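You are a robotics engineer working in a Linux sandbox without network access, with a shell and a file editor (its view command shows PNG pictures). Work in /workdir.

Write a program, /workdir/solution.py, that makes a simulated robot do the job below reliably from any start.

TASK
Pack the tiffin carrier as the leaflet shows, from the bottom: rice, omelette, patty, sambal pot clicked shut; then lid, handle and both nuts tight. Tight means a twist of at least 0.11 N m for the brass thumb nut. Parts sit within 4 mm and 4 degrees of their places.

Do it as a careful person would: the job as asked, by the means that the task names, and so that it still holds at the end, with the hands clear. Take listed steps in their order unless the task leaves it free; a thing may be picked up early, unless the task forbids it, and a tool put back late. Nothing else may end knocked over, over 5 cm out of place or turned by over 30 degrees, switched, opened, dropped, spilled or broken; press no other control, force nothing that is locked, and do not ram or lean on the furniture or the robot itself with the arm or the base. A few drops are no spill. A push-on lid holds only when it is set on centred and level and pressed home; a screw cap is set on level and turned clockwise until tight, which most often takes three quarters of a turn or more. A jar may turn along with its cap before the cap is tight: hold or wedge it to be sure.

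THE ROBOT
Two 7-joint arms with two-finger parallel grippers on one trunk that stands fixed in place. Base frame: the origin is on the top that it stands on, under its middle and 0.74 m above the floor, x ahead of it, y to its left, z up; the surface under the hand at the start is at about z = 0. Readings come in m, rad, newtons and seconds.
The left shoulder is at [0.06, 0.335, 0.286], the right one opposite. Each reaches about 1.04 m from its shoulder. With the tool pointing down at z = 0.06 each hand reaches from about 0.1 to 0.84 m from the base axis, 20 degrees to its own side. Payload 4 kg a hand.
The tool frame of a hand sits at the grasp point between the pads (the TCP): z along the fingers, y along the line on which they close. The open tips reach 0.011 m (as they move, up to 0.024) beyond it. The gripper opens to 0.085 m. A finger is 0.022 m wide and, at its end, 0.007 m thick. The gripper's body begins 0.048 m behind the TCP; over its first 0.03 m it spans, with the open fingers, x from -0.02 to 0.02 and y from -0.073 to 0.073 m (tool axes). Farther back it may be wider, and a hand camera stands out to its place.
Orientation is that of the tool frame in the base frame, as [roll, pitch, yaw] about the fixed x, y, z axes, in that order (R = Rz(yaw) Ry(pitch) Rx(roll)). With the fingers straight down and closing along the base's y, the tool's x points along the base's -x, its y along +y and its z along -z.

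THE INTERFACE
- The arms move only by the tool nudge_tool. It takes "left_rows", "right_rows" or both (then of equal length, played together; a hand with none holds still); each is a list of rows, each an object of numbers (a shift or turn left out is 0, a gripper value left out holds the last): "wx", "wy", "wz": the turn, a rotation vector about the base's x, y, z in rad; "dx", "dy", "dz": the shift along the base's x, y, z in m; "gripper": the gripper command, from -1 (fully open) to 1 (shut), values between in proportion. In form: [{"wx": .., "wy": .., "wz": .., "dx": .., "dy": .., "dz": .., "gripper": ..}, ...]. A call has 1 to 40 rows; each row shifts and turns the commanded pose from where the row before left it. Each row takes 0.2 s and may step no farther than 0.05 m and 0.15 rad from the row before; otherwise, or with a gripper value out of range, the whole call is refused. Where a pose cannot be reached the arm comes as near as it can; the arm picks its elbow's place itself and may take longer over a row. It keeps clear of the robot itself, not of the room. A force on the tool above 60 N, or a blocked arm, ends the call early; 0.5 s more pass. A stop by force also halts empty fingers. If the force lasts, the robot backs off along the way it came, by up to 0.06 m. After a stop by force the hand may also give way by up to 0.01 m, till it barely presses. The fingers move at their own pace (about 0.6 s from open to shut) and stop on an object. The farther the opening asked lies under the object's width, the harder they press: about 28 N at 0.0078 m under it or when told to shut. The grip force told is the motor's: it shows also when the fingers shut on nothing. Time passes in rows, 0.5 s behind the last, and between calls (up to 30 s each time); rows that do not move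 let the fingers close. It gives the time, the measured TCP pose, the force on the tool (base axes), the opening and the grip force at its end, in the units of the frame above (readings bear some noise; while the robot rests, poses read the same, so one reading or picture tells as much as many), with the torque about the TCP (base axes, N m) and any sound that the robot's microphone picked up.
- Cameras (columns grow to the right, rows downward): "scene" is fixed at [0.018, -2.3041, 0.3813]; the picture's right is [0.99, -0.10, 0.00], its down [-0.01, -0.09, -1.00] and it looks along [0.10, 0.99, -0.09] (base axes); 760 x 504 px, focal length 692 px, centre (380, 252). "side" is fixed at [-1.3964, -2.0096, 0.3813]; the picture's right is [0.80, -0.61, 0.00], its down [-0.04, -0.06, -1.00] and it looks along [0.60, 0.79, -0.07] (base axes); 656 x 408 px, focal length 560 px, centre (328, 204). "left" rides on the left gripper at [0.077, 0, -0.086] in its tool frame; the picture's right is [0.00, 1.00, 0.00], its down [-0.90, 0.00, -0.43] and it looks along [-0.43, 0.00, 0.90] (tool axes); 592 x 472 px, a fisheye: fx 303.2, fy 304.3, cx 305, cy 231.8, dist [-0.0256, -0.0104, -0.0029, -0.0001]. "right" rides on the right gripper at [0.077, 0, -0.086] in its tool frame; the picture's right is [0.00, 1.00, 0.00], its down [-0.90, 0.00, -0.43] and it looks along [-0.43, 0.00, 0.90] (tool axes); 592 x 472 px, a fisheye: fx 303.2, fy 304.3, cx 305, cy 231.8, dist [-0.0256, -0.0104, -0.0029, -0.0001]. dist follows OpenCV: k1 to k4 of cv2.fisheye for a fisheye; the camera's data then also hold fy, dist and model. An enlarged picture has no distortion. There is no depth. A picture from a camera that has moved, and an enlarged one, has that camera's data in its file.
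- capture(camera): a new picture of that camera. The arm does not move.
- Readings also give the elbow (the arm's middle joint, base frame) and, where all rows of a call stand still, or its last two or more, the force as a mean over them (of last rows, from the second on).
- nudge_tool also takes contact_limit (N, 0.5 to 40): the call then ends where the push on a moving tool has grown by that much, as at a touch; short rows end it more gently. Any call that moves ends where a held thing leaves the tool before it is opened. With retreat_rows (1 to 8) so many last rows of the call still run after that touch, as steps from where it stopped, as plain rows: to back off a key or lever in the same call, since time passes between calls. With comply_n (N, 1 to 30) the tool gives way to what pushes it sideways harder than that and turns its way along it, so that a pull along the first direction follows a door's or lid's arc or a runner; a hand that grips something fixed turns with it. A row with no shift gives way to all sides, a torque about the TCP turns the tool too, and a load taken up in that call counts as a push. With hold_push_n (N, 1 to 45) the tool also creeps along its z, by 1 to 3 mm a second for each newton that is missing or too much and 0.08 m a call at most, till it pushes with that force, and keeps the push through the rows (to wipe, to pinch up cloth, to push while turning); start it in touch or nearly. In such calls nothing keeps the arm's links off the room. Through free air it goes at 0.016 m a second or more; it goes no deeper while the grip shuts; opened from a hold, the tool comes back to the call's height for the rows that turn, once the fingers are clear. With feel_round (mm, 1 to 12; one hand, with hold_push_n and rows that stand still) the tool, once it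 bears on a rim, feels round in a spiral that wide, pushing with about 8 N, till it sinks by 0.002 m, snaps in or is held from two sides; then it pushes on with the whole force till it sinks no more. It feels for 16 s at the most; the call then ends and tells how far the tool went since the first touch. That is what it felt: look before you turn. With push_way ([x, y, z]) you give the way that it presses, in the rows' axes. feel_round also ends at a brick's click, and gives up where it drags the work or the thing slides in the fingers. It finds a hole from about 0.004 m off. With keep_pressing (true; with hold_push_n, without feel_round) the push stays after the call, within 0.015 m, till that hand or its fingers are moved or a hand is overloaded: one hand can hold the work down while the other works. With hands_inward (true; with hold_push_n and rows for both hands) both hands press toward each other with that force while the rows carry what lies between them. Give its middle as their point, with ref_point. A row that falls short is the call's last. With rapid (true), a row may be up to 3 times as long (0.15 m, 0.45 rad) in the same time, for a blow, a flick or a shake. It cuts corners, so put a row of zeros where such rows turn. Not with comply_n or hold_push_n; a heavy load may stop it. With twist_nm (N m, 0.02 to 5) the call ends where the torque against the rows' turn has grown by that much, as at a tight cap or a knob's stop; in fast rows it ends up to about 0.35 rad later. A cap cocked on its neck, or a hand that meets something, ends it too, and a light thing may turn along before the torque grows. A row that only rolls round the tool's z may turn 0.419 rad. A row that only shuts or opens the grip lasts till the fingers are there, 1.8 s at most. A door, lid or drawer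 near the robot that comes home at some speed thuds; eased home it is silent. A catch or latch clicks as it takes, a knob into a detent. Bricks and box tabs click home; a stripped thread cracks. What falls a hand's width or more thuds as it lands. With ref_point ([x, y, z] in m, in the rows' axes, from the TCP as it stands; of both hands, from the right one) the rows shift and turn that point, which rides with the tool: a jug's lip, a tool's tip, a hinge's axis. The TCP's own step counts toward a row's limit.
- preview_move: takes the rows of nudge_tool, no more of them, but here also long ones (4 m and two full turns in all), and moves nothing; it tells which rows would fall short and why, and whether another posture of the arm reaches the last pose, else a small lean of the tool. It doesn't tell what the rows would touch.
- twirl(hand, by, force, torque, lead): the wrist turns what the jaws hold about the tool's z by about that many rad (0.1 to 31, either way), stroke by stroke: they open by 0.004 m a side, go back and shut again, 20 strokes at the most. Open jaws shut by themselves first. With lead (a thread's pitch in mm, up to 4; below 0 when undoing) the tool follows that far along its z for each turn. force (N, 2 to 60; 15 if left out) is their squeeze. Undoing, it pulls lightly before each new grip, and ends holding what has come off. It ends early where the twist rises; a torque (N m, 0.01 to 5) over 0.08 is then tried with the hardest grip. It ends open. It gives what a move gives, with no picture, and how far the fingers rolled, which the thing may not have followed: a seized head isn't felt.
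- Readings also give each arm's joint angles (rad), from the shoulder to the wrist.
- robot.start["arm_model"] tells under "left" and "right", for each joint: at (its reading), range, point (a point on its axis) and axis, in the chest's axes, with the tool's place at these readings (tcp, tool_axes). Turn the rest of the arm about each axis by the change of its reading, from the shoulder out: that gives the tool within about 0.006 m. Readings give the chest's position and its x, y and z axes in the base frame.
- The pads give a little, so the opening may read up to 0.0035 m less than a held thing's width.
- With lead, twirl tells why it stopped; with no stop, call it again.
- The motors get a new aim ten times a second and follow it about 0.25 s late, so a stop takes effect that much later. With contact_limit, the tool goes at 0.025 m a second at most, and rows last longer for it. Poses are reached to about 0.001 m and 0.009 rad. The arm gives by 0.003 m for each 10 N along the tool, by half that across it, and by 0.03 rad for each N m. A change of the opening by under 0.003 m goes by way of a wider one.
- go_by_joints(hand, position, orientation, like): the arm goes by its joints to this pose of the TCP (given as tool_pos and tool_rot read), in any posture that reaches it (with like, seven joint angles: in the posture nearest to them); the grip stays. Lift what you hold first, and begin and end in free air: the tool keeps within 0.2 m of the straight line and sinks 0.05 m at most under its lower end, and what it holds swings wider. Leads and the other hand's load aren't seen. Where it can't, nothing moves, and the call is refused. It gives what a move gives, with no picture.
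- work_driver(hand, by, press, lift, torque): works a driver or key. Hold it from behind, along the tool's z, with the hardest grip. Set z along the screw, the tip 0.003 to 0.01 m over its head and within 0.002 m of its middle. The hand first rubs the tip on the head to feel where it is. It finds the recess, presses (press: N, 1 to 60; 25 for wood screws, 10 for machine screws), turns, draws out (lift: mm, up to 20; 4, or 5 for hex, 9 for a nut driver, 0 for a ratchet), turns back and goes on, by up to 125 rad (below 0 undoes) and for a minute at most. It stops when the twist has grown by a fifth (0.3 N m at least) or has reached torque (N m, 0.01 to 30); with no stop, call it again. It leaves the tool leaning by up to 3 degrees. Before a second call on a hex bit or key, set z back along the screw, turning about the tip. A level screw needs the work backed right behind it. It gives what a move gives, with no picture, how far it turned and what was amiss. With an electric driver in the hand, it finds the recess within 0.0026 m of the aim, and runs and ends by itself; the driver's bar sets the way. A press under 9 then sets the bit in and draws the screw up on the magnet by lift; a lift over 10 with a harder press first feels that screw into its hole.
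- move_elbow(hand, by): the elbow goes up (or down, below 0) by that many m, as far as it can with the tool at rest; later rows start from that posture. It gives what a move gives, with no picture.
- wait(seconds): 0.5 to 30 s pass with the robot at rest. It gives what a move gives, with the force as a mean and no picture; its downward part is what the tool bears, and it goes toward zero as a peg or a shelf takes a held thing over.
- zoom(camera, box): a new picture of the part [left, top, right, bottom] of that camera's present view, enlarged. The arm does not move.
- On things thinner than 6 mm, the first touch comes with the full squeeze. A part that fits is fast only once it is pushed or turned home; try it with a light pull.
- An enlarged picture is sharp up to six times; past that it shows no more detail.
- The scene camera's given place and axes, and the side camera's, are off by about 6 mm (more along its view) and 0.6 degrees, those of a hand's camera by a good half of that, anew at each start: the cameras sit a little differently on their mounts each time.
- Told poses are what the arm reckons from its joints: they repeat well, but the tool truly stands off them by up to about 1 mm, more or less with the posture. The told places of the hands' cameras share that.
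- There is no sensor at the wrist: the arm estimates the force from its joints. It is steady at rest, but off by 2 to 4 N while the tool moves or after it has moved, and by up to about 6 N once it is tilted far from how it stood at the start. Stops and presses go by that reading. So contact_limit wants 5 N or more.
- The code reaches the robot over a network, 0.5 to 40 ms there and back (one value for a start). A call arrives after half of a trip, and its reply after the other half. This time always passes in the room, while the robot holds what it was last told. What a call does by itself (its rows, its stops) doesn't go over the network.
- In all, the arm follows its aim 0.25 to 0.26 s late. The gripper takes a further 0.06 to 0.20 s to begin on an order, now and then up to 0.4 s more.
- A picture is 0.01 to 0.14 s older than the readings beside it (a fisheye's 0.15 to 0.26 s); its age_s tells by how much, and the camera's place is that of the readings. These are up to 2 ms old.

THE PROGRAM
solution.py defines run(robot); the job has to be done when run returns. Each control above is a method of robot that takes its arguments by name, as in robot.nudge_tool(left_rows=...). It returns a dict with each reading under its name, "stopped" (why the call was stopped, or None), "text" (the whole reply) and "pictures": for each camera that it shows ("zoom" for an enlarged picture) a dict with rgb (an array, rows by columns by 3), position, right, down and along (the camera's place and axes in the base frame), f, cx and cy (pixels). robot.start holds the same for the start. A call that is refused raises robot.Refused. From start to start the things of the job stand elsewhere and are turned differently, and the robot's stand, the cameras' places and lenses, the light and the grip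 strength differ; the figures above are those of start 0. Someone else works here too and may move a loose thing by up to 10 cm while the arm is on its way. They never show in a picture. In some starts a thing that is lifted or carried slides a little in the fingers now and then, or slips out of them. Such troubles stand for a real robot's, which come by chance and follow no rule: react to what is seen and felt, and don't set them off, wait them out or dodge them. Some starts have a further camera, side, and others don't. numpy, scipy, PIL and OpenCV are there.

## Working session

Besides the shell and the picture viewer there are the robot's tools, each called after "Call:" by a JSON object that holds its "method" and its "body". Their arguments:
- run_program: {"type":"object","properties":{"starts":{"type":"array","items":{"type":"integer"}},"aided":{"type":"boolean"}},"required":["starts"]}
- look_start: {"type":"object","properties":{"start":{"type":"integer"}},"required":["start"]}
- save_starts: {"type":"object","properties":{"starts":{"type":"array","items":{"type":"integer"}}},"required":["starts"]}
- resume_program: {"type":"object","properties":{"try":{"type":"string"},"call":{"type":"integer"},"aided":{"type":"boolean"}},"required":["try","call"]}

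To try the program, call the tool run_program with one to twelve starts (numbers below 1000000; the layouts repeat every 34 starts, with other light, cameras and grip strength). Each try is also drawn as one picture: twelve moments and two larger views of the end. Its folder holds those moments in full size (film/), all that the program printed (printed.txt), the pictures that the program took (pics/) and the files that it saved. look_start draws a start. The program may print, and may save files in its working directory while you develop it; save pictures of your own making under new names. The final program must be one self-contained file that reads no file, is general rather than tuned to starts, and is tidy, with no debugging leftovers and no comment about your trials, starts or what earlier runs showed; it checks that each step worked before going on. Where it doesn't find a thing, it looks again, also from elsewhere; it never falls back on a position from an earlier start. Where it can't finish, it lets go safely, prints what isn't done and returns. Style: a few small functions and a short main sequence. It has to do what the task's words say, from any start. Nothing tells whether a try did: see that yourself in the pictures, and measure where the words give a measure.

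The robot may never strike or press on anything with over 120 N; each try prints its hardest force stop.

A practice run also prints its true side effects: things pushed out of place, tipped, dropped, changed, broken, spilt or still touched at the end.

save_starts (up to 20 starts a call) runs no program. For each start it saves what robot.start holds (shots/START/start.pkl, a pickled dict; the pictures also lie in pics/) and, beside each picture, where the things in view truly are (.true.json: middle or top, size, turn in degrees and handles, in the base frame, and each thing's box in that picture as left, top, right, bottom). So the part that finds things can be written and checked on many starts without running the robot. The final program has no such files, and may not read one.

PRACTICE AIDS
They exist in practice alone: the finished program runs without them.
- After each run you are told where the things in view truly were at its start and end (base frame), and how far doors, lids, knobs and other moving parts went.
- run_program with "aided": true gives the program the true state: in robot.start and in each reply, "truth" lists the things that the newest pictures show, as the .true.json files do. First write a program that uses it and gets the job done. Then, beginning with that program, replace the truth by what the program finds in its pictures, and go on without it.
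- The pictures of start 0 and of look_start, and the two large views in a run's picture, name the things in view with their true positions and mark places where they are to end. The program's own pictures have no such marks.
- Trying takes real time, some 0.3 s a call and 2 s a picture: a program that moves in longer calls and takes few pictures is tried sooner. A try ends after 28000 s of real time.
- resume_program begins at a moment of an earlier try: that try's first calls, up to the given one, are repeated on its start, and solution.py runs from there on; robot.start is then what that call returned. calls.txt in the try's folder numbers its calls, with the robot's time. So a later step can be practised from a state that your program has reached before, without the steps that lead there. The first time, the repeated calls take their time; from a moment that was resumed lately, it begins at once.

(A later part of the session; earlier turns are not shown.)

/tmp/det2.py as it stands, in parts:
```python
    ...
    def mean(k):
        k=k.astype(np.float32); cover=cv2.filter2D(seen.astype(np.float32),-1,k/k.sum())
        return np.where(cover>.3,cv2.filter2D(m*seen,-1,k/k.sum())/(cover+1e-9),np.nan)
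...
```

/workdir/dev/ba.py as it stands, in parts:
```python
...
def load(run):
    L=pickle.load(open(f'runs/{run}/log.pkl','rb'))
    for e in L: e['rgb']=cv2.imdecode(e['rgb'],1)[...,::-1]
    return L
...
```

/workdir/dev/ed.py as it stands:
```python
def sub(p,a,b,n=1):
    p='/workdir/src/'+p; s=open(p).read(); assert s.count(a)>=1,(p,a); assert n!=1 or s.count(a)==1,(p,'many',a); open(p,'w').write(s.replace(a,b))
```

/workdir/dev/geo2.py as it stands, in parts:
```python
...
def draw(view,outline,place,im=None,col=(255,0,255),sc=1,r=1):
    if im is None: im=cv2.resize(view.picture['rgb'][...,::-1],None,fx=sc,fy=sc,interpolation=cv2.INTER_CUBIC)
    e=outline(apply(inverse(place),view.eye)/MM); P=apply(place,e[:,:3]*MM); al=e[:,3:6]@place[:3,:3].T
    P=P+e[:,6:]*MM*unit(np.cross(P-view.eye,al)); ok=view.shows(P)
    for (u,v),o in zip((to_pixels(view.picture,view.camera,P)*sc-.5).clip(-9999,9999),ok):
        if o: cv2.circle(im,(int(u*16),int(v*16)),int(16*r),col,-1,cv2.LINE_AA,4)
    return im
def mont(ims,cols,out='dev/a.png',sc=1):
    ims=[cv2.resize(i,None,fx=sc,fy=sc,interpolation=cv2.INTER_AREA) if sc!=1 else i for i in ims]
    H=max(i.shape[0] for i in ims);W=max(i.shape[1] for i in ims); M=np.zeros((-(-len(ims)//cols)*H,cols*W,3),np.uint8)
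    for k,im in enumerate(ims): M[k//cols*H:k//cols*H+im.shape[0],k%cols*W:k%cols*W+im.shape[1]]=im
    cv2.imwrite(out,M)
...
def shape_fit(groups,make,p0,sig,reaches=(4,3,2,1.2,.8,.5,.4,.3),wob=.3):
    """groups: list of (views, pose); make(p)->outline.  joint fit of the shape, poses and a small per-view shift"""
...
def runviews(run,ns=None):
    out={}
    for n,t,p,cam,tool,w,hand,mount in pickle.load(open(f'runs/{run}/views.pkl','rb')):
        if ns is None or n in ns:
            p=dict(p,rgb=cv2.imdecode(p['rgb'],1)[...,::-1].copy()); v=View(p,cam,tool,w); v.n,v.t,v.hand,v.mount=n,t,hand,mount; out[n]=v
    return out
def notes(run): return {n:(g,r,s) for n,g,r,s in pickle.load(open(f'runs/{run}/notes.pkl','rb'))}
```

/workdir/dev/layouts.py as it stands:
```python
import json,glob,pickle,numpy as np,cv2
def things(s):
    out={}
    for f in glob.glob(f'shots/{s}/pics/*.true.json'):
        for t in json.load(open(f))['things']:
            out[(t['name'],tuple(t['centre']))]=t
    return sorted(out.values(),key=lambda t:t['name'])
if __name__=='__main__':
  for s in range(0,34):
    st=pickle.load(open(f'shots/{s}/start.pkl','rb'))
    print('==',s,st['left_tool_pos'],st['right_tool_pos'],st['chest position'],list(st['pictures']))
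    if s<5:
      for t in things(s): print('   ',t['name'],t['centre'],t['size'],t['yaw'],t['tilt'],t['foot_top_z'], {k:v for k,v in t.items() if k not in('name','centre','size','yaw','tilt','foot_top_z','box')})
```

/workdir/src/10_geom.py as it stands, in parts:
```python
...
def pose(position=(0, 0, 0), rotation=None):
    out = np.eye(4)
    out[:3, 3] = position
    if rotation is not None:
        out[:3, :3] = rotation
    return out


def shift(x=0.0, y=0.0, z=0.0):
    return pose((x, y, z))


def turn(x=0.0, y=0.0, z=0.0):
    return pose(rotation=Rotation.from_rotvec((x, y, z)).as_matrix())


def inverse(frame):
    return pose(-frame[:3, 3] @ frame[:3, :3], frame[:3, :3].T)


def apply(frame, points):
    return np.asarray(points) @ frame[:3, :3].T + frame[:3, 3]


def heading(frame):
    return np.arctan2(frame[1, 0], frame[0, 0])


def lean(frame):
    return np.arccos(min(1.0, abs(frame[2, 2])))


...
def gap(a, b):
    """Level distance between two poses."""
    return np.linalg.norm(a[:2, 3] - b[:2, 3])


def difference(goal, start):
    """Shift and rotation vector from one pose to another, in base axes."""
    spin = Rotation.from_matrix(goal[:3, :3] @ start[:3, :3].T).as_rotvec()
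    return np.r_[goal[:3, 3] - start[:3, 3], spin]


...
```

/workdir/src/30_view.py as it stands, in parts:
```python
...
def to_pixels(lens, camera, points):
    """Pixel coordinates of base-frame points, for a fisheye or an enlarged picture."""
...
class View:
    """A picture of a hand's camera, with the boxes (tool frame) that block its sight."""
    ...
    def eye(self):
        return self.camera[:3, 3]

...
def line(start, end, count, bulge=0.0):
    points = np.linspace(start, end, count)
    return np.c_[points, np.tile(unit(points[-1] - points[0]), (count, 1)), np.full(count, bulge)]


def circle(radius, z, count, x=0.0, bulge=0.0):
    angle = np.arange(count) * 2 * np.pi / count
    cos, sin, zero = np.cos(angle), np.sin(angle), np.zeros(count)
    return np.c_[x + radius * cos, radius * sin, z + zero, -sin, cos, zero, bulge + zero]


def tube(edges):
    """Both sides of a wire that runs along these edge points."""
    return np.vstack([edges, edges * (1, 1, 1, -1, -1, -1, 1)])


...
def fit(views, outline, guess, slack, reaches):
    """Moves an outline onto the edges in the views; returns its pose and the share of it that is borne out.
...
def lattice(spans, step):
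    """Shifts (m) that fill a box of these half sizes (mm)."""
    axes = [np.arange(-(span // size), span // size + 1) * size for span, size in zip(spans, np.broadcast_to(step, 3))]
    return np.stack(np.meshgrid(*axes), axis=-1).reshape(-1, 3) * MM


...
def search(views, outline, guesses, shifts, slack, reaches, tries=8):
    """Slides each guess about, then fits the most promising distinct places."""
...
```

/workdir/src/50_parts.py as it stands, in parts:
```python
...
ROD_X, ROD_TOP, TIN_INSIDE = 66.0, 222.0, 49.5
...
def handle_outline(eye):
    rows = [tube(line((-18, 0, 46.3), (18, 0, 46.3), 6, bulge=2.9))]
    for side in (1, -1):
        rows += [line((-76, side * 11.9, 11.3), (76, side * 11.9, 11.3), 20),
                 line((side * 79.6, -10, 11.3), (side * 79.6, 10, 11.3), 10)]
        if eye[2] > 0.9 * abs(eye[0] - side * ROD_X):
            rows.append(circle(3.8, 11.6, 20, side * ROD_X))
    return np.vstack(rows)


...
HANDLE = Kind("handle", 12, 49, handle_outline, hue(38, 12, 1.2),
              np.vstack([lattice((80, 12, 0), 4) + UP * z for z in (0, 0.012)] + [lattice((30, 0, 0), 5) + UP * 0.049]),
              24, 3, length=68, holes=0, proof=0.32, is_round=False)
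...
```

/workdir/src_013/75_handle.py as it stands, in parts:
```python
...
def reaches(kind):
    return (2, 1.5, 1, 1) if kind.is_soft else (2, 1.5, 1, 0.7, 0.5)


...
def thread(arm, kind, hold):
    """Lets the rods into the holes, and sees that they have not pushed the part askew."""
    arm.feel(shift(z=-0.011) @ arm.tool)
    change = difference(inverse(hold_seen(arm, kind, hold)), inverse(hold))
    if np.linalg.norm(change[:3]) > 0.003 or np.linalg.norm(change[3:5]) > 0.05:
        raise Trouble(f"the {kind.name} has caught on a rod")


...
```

View /workdir/dev/a.png

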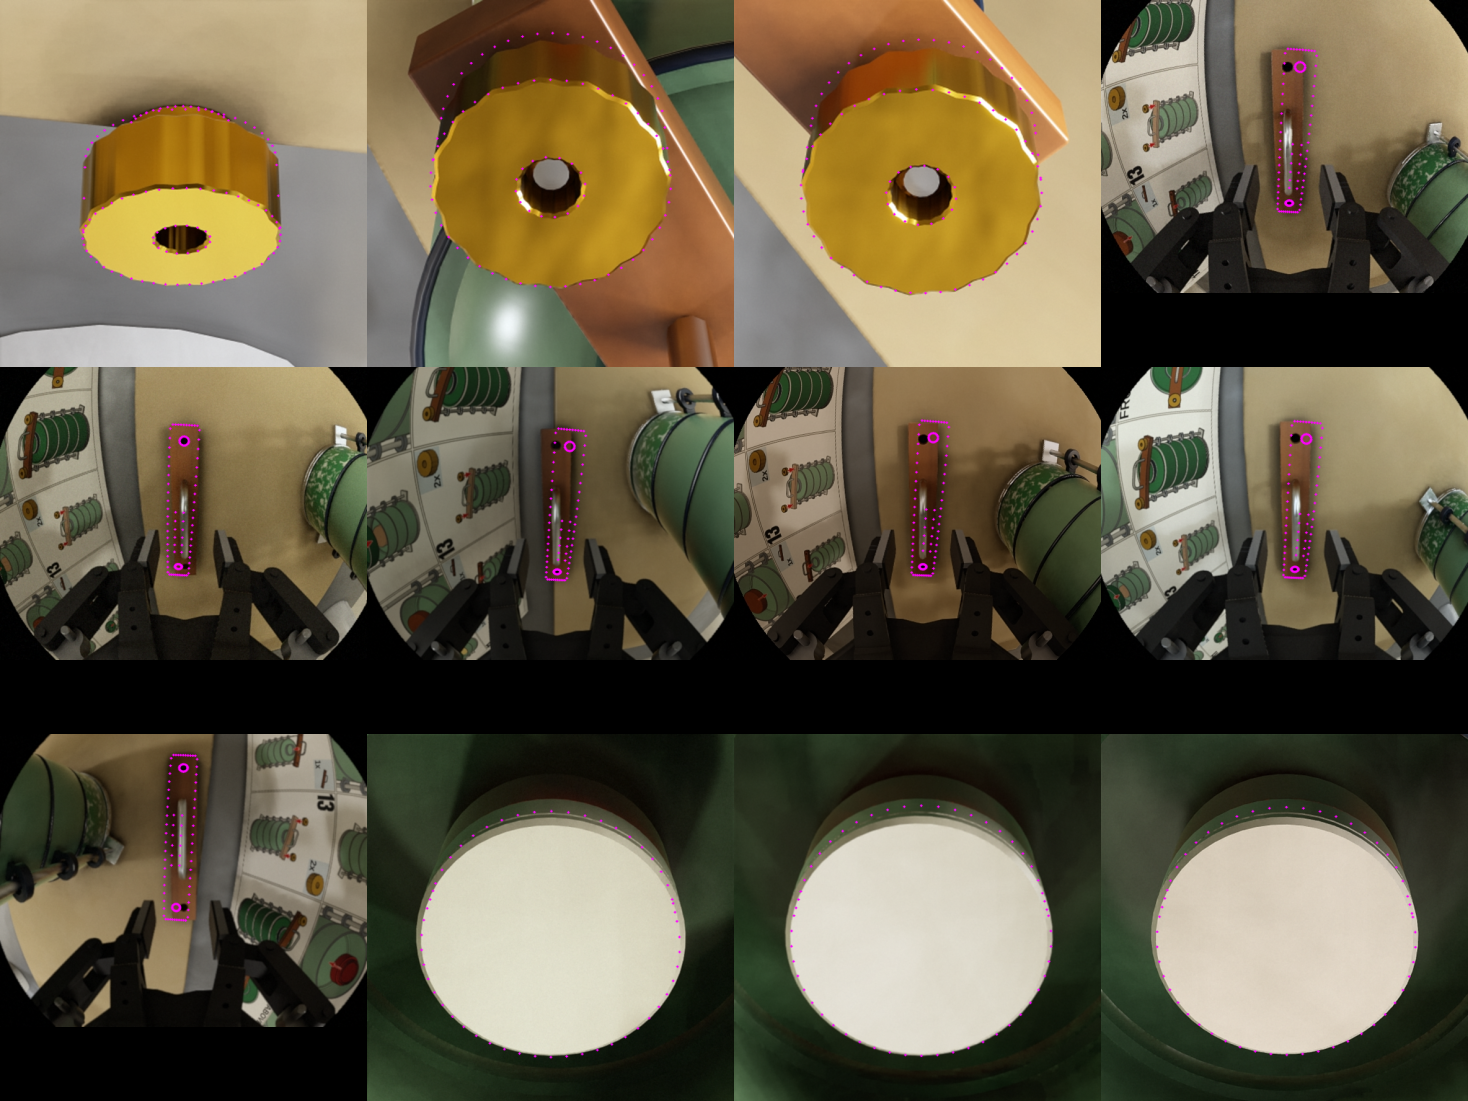

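```bash
cd /workdir; grep -n -B14 -A12 "seized" runs/013_start54/out.txt | cut -c1-170; for r in runs/013_*; do python - $r <<'E'
import re,sys
T=open(sys.argv[1]+'/out.txt').read().split('\n'); o=[]
for i,l in enumerate(T):
    if 'locate nut' in l and 'twirl' in T[i-1]:
        j=i-1
        while 'twirl' in T[j]: j-=1
        tw=[x for x in T[j+1:i] if re.search(r'\]\s+twirl',x)]
        z=lambda x:float(re.search(r'twirl \[(.*?)\]',x)[1].split()[2])
        o.append('n%d z %.1f>%.1f nut %s mv %s'%(len(tw),z(tw[0]),z(tw[-1]),re.search(r'at \[(.*?)\]',l)[1].split()[2],l.split()[-1]))
print(sys.argv[1][9:],o)
E
done
```

```text
232-[926 1587s]   twirl [206.8 -27.6 250.7] lean 0.1 j7 -1.31 2.793 2
233-[930 1603s]   twirl [208.5 -27.9 250.2] lean 0.1 j7 -1.30 2.793 2
234-[934 1618s]   twirl [206.  -27.6 249.2] lean 0.4 j7 -1.30 2.793 2
235-[937 1633s]   twirl [209.9 -28.1 249.8] lean 0.3 j7 -1.30 2.793 2
236-[940 1647s]   twirl [205.7 -27.8 250.4] lean 0.2 j7 -1.31 2.793 2
237-[943 1662s]   twirl [209.7 -28.3 249.9] lean 0.2 j7 -1.29 2.793 2
238-[945 1675s]   twirl [206.3 -27.8 249.8] lean 0.2 j7 -1.31 2.793 2
239-[950 1692s]   twirl [209.  -28.4 249.2] lean 0.4 j7 -1.30 2.793 2
240-[953 1706s]   twirl [206.4 -28.  249.1] lean 0.3 j7 -1.31 2.793 2
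241-[955 1719s]   twirl [210.2 -28.6 249.1] lean 0.3 j7 -1.28 2.793 2
242-[957 1733s]   twirl [206.7 -28.3 248.7] lean 0.0 j7 -1.31 2.793 2
243-[959 1752s]   ! twirl  the twist at the wrist rose to the torque asked for
244-[959 1752s]   twirl [207.7 -28.5 248.8] lean 0.1 j7 0.15 1.257 3
245-[962 1754s]   locate nut 0.65 at [208.21 -27.45 219.65] tilt 1.4 moved 1.2
246:Trouble: the nut has seized above the handle
247-[967 1758s]   locate nut 0.70 at [208.04 -28.21 217.36] tilt 2.0 moved 0.6
248-[967 1758s]  on carrier? True 0.70
249-[967 1758s] PACK nut
250-[974 1780s]   ! twirl  the twist at the wrist rose to the torque asked for
251-[974 1780s]   twirl [208.7 -29.  245.1] lean 0.3 j7 1.27 0.035 2
252-[977 1782s]   locate nut 0.70 at [207.96 -28.5  217.68] tilt 2.3 moved 1.0
253-[977 1782s]  seated [ -66.32   -0.49  209.76   -1.16   -2.16 -116.06]
254-The carrier is packed and both nuts are tight.
start41 []
start44 ['n14 z 250.8>245.6 nut 217.56 mv 0.6', 'n14 z 250.9>245.5 nut 217.36 mv 1.6']
start46 ['n14 z 251.9>246.5 nut 218.1 mv 1.0', 'n14 z 250.8>246.5 nut 218.22 mv 0.5']
start48 ['n14 z 251.3>246.3 nut 218.17 mv 0.5', 'n14 z 251.8>247.3 nut 218.44 mv 0.1']
start50 ['n14 z 250.5>244.8 nut 216.2 mv 0.7', 'n14 z 250.7>247.0 nut 218.11 mv 1.0']
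start53 ['n14 z 251.4>245.7 nut 217.87 mv 0.3', 'n14 z 251.0>245.5 nut 216.85 mv 0.7']
start54 ['n14 z 251.0>245.5 nut 217.59 mv 0.4', 'n14 z 251.4>248.8 nut 219.65 mv 1.2', 'n1 z 245.1>245.1 nut 217.68 mv 1.0']
start56 ['n14 z 251.7>246.0 nut 218.09 mv 0.1', 'n14 z 251.5>244.0 nut 216.6 mv 0.3']
start57 ['n14 z 251.6>247.1 nut 218.07 mv 0.8', 'n14 z 250.6>245.5 nut 217.47 mv 0.5']
start58 ['n14 z 251.8>246.2 nut 217.51 mv 0.2', 'n14 z 250.7>246.1 nut 217.6 mv 2.1']
start59 []
start62 ['n14 z 250.5>245.7 nut 217.45 mv 0.8', 'n14 z 250.9>245.8 nut 217.96 mv 0.4']
```

```bash
cd /workdir; grep -n -A22 "PACK handle" runs/013_start62/out.txt | cut -c1-170 | head -40; cat dev/t_hshape.py | head -30; python dev/t_hold.py handle
```

```text
143:[532 828s] PACK handle
144-[532 828s]  plan handle right lean 0 
145-[540 845s]   locate handle 0.57 at [480.89 -66.82   8.09] tilt 0.3 moved 0.9
146-[545 852s]   squeeze w 24.1 g 36.3
147-[551 861s]   hold 0.59 [ 0.03 -0.27 -4.2   0.28 -0.16  0.1 ] at [272.51 -78.16 298.74] tilt 0.5 g 36.5
148-[554 864s]   rod 0.72 [-0.33 -1.16  0.02] err 
149-[557 866s]   rod 0.63 [-0.12 -0.87  0.02] err 
150-[560 875s]   hold 0.62 [ 0.02 -0.07  0.35 -0.17  0.17  0.02] at [302.39 -50.02 254.39] tilt 0.3 g 36.7
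151-[564 879s]   hold 0.61 [ 0.05 -0.01  0.05  0.   -0.38  0.04] at [302.48 -51.26 233.55] tilt 0.5 g 36.9
152-[570 884s]   hold 0.63 [-0.52  0.2   4.74 -0.22  2.85 -0.26] at [301.87 -51.15 228.28] tilt 3.0 g 37.3
153-Trouble: the handle has caught on a rod
154-[572 886s]  set down [480.7 -66.9  36.2]
155-[578 899s]   lower 0.0 F [-1.6, -1.4, -0.1] off [0.7 0.5] stop
156-[585 910s]   MISSING locate 0.30 [302.35 -52.3  203.84]
157-[585 910s]  on carrier? False 0.30
158-[604 939s] survey 3 board [338.99 -38.56   0.15] frame [301.9  -51.46  58.39]
159:[604 939s] PACK handle
160-[604 939s]  plan handle left lean 0 
161-[611 955s]   locate handle 0.70 at [481.29 -66.42   7.83] tilt 0.3 moved 0.7
162-[614 961s]   squeeze w 24.1 g 37.0
163-[621 970s]   hold 0.59 [ 0.4   0.04 -0.9   0.02 -0.58 -0.26] at [331.84  89.59 301.44] tilt 0.6 g 36.6
164-[624 972s]   rod 0.84 [ 0.36  1.03 -0.02] err 
165-[627 975s]   rod 0.84 [ 0.18  1.28 -0.03] err 
166-[630 979s]   hold 0.60 [-0.28 -0.1  -0.07 -0.14 -0.25 -0.02] at [302.08 -51.2  254.37] tilt 1.1 g 36.6
167-[634 983s]   hold 0.62 [-0.06  0.11 -0.39  0.09 -0.07  0.06] at [301.7  -50.43 233.39] tilt 0.1 g 37.1
168-[639 987s]   hold 0.66 [ 0.01 -0.28  3.38  0.01  2.13  0.18] at [301.64 -50.36 226.46] tilt 2.2 g 37.5
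169-Trouble: the handle has caught on a rod
170-[640 989s]  set down [481.2 -66.5  35.1]
171-[647 1001s]   lower -0.1 F [-0.1, -0.2, -1.4] off [ 0.1 -0.3] stop
172-[656 1011s]   MISSING locate 0.24 [302.84 -50.32 203.8 ]
173-[656 1011s]  on carrier? False 0.24
174-[673 1035s] survey 3 board [338.89 -38.62   0.05] frame [302.17 -50.3   58.26]
175:[673 1035s] PACK handle
176-[673 1035s]  plan handle right lean 0 
177-[678 1046s]   locate handle 0.57 at [481.26 -67.03   8.01] tilt 0.6 moved 0.6
178-[681 1051s]   squeeze w 24.1 g 36.3
179-[687 1060s]   hold 0.56 [ 0.11  0.03  0.15 -0.18 -0.06  0.16] at [272.07 -78.48 302.79] tilt 0.2 g 36.6
180-[690 1062s]   rod 0.72 [-0.12 -1.05  0.02] err 
181-[693 1065s]   rod 0.67 [-0.24 -1.02  0.02] err 
182-[696 1074s]   hold 0.58 [ 0.04 -0.35 -4.22 -0.01 -0.57 -0.16] at [302.05 -49.26 250.37] tilt 0.7 g 37.1
exec(open('dev/geo2.py').read())
import io,contextlib
B=[b for b in pickle.load(open('/tmp/bench.pkl','rb')) if b[3]=='handle' and b[-1]['tilt']<=1]
def P_of(g,t):
    P=pose(np.array(t['centre'])-[0,0,t['size'][2]/2])@turn(z=np.radians(t['yaw'])+np.pi*round((heading(g)-np.radians(t['yaw']))/np.pi)); return P
ims=[]
for w in ('hold','table','carrier'):
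  for run,n,what,k,p,cam,tool,scr,g,t in [b for b in B if b[2]==w][1::9][:3 if w=='hold' else 1]:
    v=View(p,cam,tool,scr); P,s=fit([v],handle_outline,P_of(g,t),(1,1,.01,.3,.3,1),(1,.7,.5)); print(t)
    im=draw(v,handle_outline,P,sc=3,r=1.5); c=(to_pixels(v.picture,v.camera,apply(P,[(.08,0,.011),(-.08,0,.011)])).mean(0)*3).astype(int)
    y0=200 if w=='hold' else max(c[1]-550,0); ims.append(im[y0:y0+1100,max(c[0]-180,0):c[0]+180])
mont(ims,5)
handle     old0    med [0.5  0.92 0.49 0.21] max [1.19 3.77 3.1  0.93] 5 / 80 score [0.52 0.64] [('start3', 549), ('start3', 552), ('start33', 540), ('start3', 543)]
handle     old1    med [0.48 1.3  0.65 0.22] max [1.96 5.4  3.43 0.9 ] 11 / 80 score [0.48 0.63] [('start26', 564), ('start3', 552), ('start31', 817), ('start33', 536)]
handle     more0   med [0.49 1.04 0.54 0.2 ] max [1.19 4.08 3.1  0.75] 3 / 80 score [0.52 0.65] [('start3', 549), ('start9', 696), ('start3', 543)]
handle     more1   med [0.5  1.17 0.75 0.22] max [1.96 4.11 5.45 0.75] 9 / 80 score [0.54 0.64] [('start13', 626), ('start3', 549), ('start33', 530), ('start5', 769)]
handle     more50  med [0.47 0.88 0.48 0.21] max [1.19 3.77 3.1  0.79] 3 / 80 score [0.52 0.64] [('start3', 549), ('start33', 540), ('start3', 543)]
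handle     more51  med [0.5  1.17 0.59 0.22] max [1.96 5.33 5.45 0.9 ] 8 / 80 score [0.51 0.64] [('start13', 626), ('start3', 549), ('start3', 552), ('start5', 769)]
```

```bash
cd /workdir; cat > /tmp/t.py <<'E'
exec(open('dev/geo2.py').read())
run='013_start62'; ns=[551,564,570,634,639]; V=runviews(run,ns); N=notes(run); ims=[]
for n in ns:
    v=V[n]; P=N[n][1]; im=draw(v,handle_outline,P,sc=3,r=1.8); c=(to_pixels(v.picture,v.camera,apply(P,[(.08,0,.011),(-.08,0,.011)])).mean(0)*3).astype(int)
    ims.append(im[0:1330,max(c[0]-170,0):c[0]+170]); print(n,N[n][2],v.picture['rgb'].shape)
mont(ims,5,sc=.85)
E
python /tmp/t.py
```

```text
551 0.5871689116198612 (472, 592, 3)
564 0.6059094425905637 (472, 592, 3)
570 0.6349283061636445 (472, 592, 3)
634 0.6245571036261987 (472, 592, 3)
639 0.6617823401550199 (472, 592, 3)
```

View /workdir/dev/a.png

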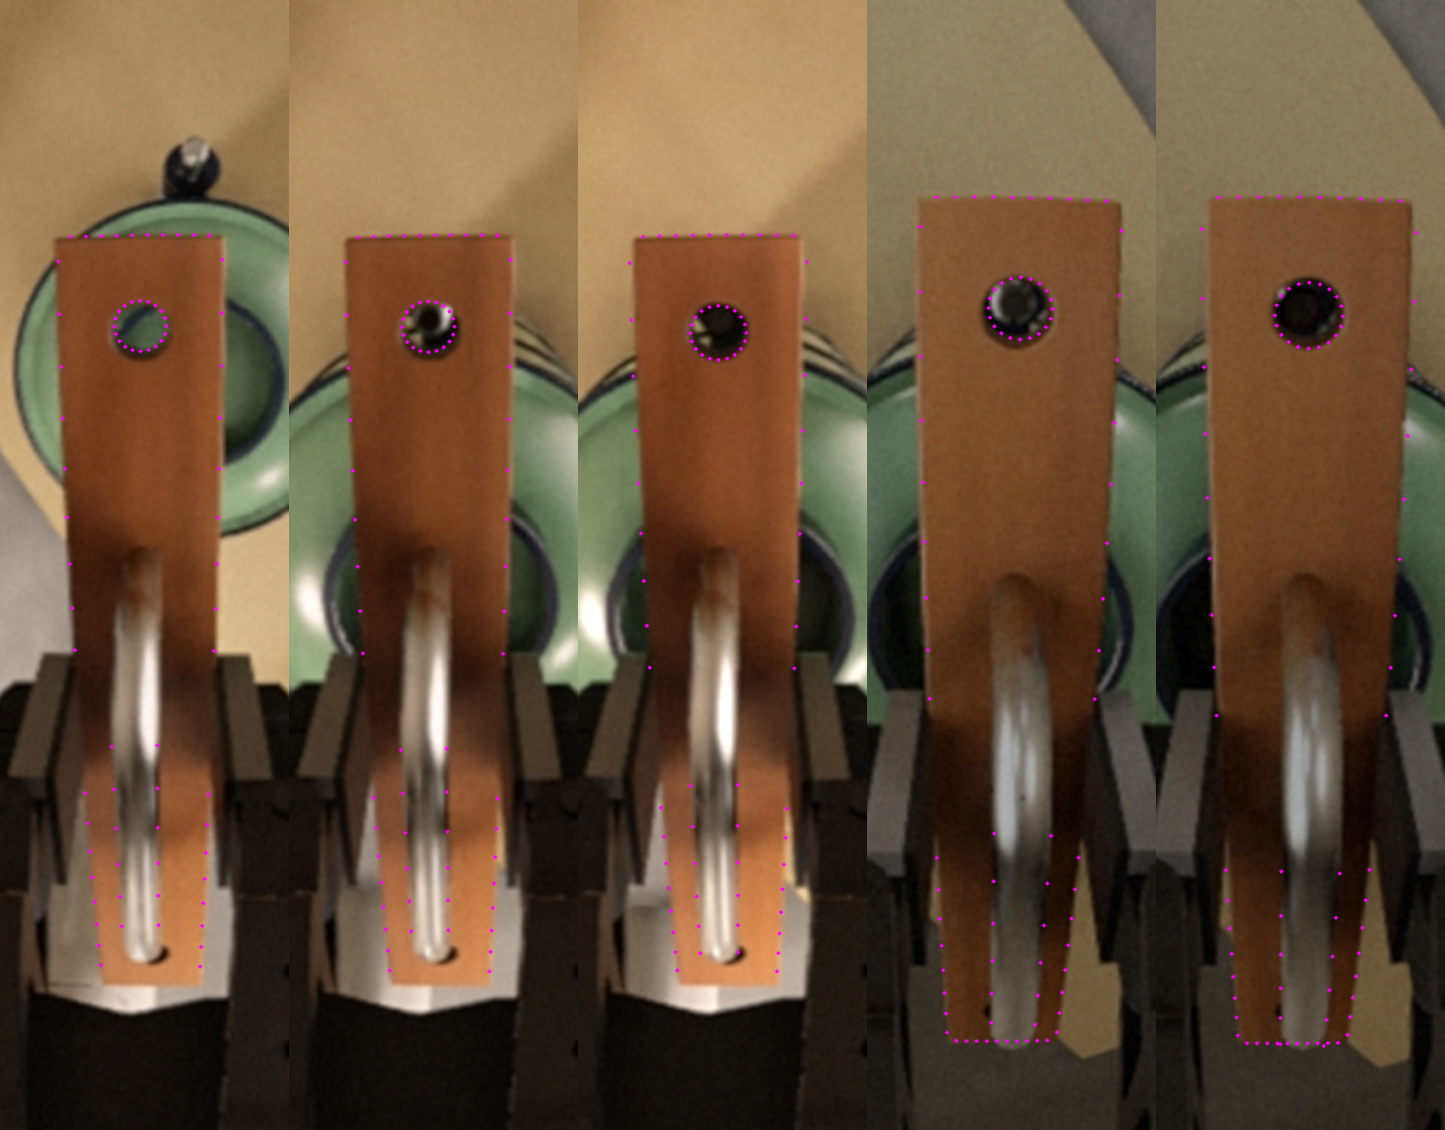

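```bash
cd /workdir; cat > /tmp/t.py <<'E'
exec(open('dev/geo2.py').read())
import io,contextlib
B=[b for b in pickle.load(open('/tmp/bench.pkl','rb')) if b[3]=='handle' and b[-1]['tilt']<=0]
def P_of(g,t):
    return pose(np.array(t['centre'])-[0,0,t['size'][2]/2])@turn(z=np.radians(t['yaw'])+np.pi*round((heading(g)-np.radians(t['yaw']))/np.pi))
print(B[0][-1])
def mk(p):
    def o(eye):
        rows=[tube(line((-18,0,p['zw']),(18,0,p['zw']),6,bulge=p['rw']))]
        for side in (1,-1):
            rows+=[line((-76,side*p['w'],11.5),(76,side*p['w'],11.5),20),line((side*p['l'],-10,11.5),(side*p['l'],10,11.5),10)]
            if eye[2]>.9*abs(eye[0]-side*ROD_X): rows.append(circle(p['r'],12,20,side*ROD_X))
        return np.vstack(rows)
    return o
for w in('hold','table','carrier'):
    G=[([View(p,cam,tool,scr)],P_of(g,t)) for run,n,what,k,p,cam,tool,scr,g,t in B if what==w][:24]
    f=io.StringIO()
    with contextlib.redirect_stdout(f): shape_fit(G,mk,dict(zw=46.3,rw=2.9,w=11.9,l=79.6,r=4.3),dict(zw=.01),reaches=(1.2,.8,.5,.4,.3),wob=.01)
    print(w,len(G),f.getvalue().split('\n')[0])
E
python /tmp/t.py
```

```text
{'name': 'carrying handle', 'centre': [0.453, 0.012, 0.032], 'size': [0.16, 0.024, 0.049], 'yaw': -90.0, 'tilt': 0, 'foot_top_z': [0.008, 0.057]}
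hold 15 {'zw': 46.3, 'rw': 2.96, 'w': 11.72, 'l': 79.77, 'r': 3.97} inl 0.58 wob [0. 0. 0.]
table 11 {'zw': 46.3, 'rw': 3.06, 'w': 11.94, 'l': 79.91, 'r': 3.64} inl 0.63 wob [0. 0. 0.]
carrier 18 {'zw': 46.3, 'rw': 2.98, 'w': 12.01, 'l': 79.76, 'r': 4.42} inl 0.44 wob [0. 0. 0.]
```

```bash
cd /workdir; cat > dev/t_hvar.py <<'E'
exec(open('dev/geo2.py').read())
cv2.setNumThreads(1)
B=[b for b in pickle.load(open('/tmp/bench.pkl','rb')) if b[2]=='hold' and b[3]=='handle' and b[-1]['tilt']<=2]
def mk(r,nh,ns,ne,w=11.85,loop=0):
    def o(eye):
        rows=[tube(line((-18,0,46.3),(18,0,46.3),6,bulge=2.95))]
        for side in (1,-1):
            rows+=[line((-76,side*w,11.5),(76,side*w,11.5),ns),line((side*79.75,-10,11.5),(side*79.75,10,11.5),ne)]
            if nh and eye[2]>.9*abs(eye[0]-side*ROD_X): rows.append(circle(r,12,nh,side*ROD_X))
        return np.vstack(rows)
    return o
def go(v,K,hold,sl):
    tool=v.tool; slack=sl
    guesses=[tool@turn(y=a)@inverse(hold)@turn(z=b) for a in (0,.05,-.05,.1,-.1) for b in (0,.04,-.04)]
    R=[fit([v],K.outline,guesses[0],slack,(3,*reaches(K))),search([v],K.outline,guesses,lattice((6,0,8),1)@tool[:3,:3].T,slack,reaches(K))]
    return R[int(R[1][1]>R[0][1]+.03)]
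VAR=dict(old=(handle_outline,0),r44=(mk(4.4,20,20,10),0),few=(mk(4.2,8,40,10),0),none=(mk(4,0,40,10),0),few_s=(mk(4.2,8,40,10),1),r44_s=(mk(4.4,12,40,10),1))
for name in sys.argv[1:]:
  o,shrink=VAR[name]; K=replace(HANDLE,outline=o)
  for big in (0,1):
    rng=np.random.default_rng(0); E=[];S=[]
    for run,n,w,k,p,cam,tool,scr,g,t in B*2:
        scr=scr.copy()
        if shrink: scr[8,1,0]=.018
        v=View(p,cam,tool,scr); f=1+1.5*big
        P=pose(np.array(t['centre'])-[0,0,t['size'][2]/2])@turn(z=np.radians(t['yaw'])+np.pi*round((heading(g)-np.radians(t['yaw']))/np.pi))
        hold=inverse(P)@tool; hold=hold@turn(y=rng.normal(0,.02*f))@shift(rng.normal(0,.001*f),0,rng.normal(0,.0012*f))
        Q,s=go(v,K,hold,(2,.5,2,1,2,2)); E.append(np.r_[gap(Q,P)*1e3,abs(Q[2,3]-P[2,3])*1e3,abs(np.degrees(lean(Q))-t['tilt']),abs(np.degrees(difference(Q,P)[5]))]); S.append(s)
    E=np.array(E); print('%-7s'%(name+str(big)),'med',np.median(E,0),'p90',np.percentile(E,90,0),'max',E.max(0),((E>[2.2,3,2.5,1.5]).any(1)).sum(),'/',len(E),np.percentile(S,[0,50]),flush=True)
E
python dev/t_hvar.py old r44 few > /tmp/a.txt & python dev/t_hvar.py none few_s r44_s > /tmp/b.txt; wait; cat /tmp/a.txt /tmp/b.txt
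```

```text
old0    med [0.5  1.   0.52 0.2 ] p90 [0.95 2.06 1.62 0.5 ] max [1.19 4.08 3.1  0.75] 3 / 80 [0.52 0.65]
old1    med [0.52 1.19 0.65 0.22] p90 [1.13 2.9  1.74 0.52] max [1.96 4.11 5.45 0.75] 9 / 80 [0.54 0.64]
r440    med [0.66 0.63 0.52 0.2 ] p90 [1.22 2.37 0.94 0.41] max [1.96 5.17 2.54 0.64] 7 / 80 [0.54 0.64]
r441    med [0.56 0.76 0.51 0.21] p90 [1.2  2.75 1.14 0.49] max [1.55 4.1  1.9  0.73] 6 / 80 [0.53 0.64]
few0    med [0.56 0.8  0.55 0.21] p90 [1.21 2.06 1.23 0.41] max [1.58 5.25 2.67 0.58] 5 / 80 [0.59 0.68]
few1    med [0.6  0.89 0.52 0.19] p90 [1.21 2.25 1.07 0.4 ] max [1.99 3.84 1.72 0.57] 2 / 80 [0.57 0.68]
none0   med [0.55 0.84 0.58 0.21] p90 [1.07 2.06 1.31 0.42] max [1.38 4.92 2.79 0.58] 4 / 80 [0.61 0.71]
none1   med [0.67 1.07 0.51 0.2 ] p90 [1.25 2.54 1.31 0.43] max [4.85 4.92 1.83 0.58] 7 / 80 [0.61 0.71]
few_s0  med [0.56 0.8  0.55 0.21] p90 [1.21 2.06 1.23 0.41] max [1.58 5.25 2.67 0.58] 5 / 80 [0.59 0.68]
few_s1  med [0.6  0.89 0.51 0.19] p90 [1.21 2.25 1.07 0.4 ] max [1.99 3.84 1.76 0.57] 2 / 80 [0.57 0.68]
r44_s0  med [0.57 0.86 0.57 0.21] p90 [1.22 2.06 1.2  0.41] max [1.59 3.38 2.75 0.59] 6 / 80 [0.58 0.67]
r44_s1  med [0.65 0.95 0.5  0.18] p90 [1.18 2.42 1.15 0.41] max [1.57 3.33 1.77 0.58] 4 / 80 [0.55 0.67]
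```

```bash
cd /workdir; cat > /tmp/e.py <<'E'
exec(open('dev/ed.py').read())
sub('50_parts.py','''        rows += [line((-76, side * 11.9, 11.3), (76, side * 11.9, 11.3), 20),
                 line((side * 79.6, -10, 11.3), (side * 79.6, 10, 11.3), 10)]''','''        rows += [line((-76, side * 11.85, 11.5), (76, side * 11.85, 11.5), 40),
                 line((side * 79.75, -10, 11.5), (side * 79.75, 10, 11.5), 10)]''')
sub('50_parts.py','''circle(3.8, 11.6, 20, side * ROD_X)''','''circle(4.4, 12, 12, side * ROD_X)''')
sub('75_handle.py','''    if np.linalg.norm(change[:3]) > 0.003 or np.linalg.norm(change[3:5]) > 0.05:''','''    if np.linalg.norm(change[3:5]) > 0.06:''')
E
python /tmp/e.py; cat > /tmp/t.py <<'E'
exec(open('dev/geo2.py').read())
import re
res={}
for r in sorted(glob.glob('runs/012_*')+glob.glob('runs/013_*')):
    T=open(r+'/out.txt').read().split('\n'); run=r[5:]; kind=None; todo=[]
    for i,l in enumerate(T):
        m=re.match(r'\[(\d+) \d+s\]\s+(.*)',l)
        if not m: continue
        n,s=int(m[1]),m[2]
        if s.startswith('PACK'): kind=s[5:]
        if kind=='handle' and re.match('locate handle|MISSING locate ',s):
            todo.append((n,'table' if 'plan' in T[i-1] else 'neg' if 'neg' in T[i+1] or 'False' in T[i+1] else 'carrier'))
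    if not todo: continue
    V=runviews(run,[n for n,_ in todo]); N=notes(run)
    for n,w in todo:
        if n in V and n in N:
            g=N[n][1] if w=='table' else N[n][0]
            Q,s=search([V[n]],handle_outline,[g],lattice((5,5,0),1),(3,3,.7,1.5,1.5,4),reaches(HANDLE)); res.setdefault(w,[]).append(s)
for w in res: print(w,np.sort(res[w]))
E
python /tmp/t.py
```

```text
table [0.34 0.42 0.43 0.48 0.49 0.51 0.51 0.52 0.52 0.53 0.54 0.55 0.56 0.56 0.56 0.56 0.57 0.57 0.57 0.57 0.57 0.58 0.63 0.63 0.65]
carrier [0.44 0.44 0.45 0.47 0.48 0.49 0.5  0.5  0.5  0.51 0.51 0.51 0.53 0.53 0.54 0.54 0.54 0.54 0.55 0.56 0.56 0.56 0.57 0.59 0.59 0.61 0.61 0.62]
neg [0.16 0.22]
```

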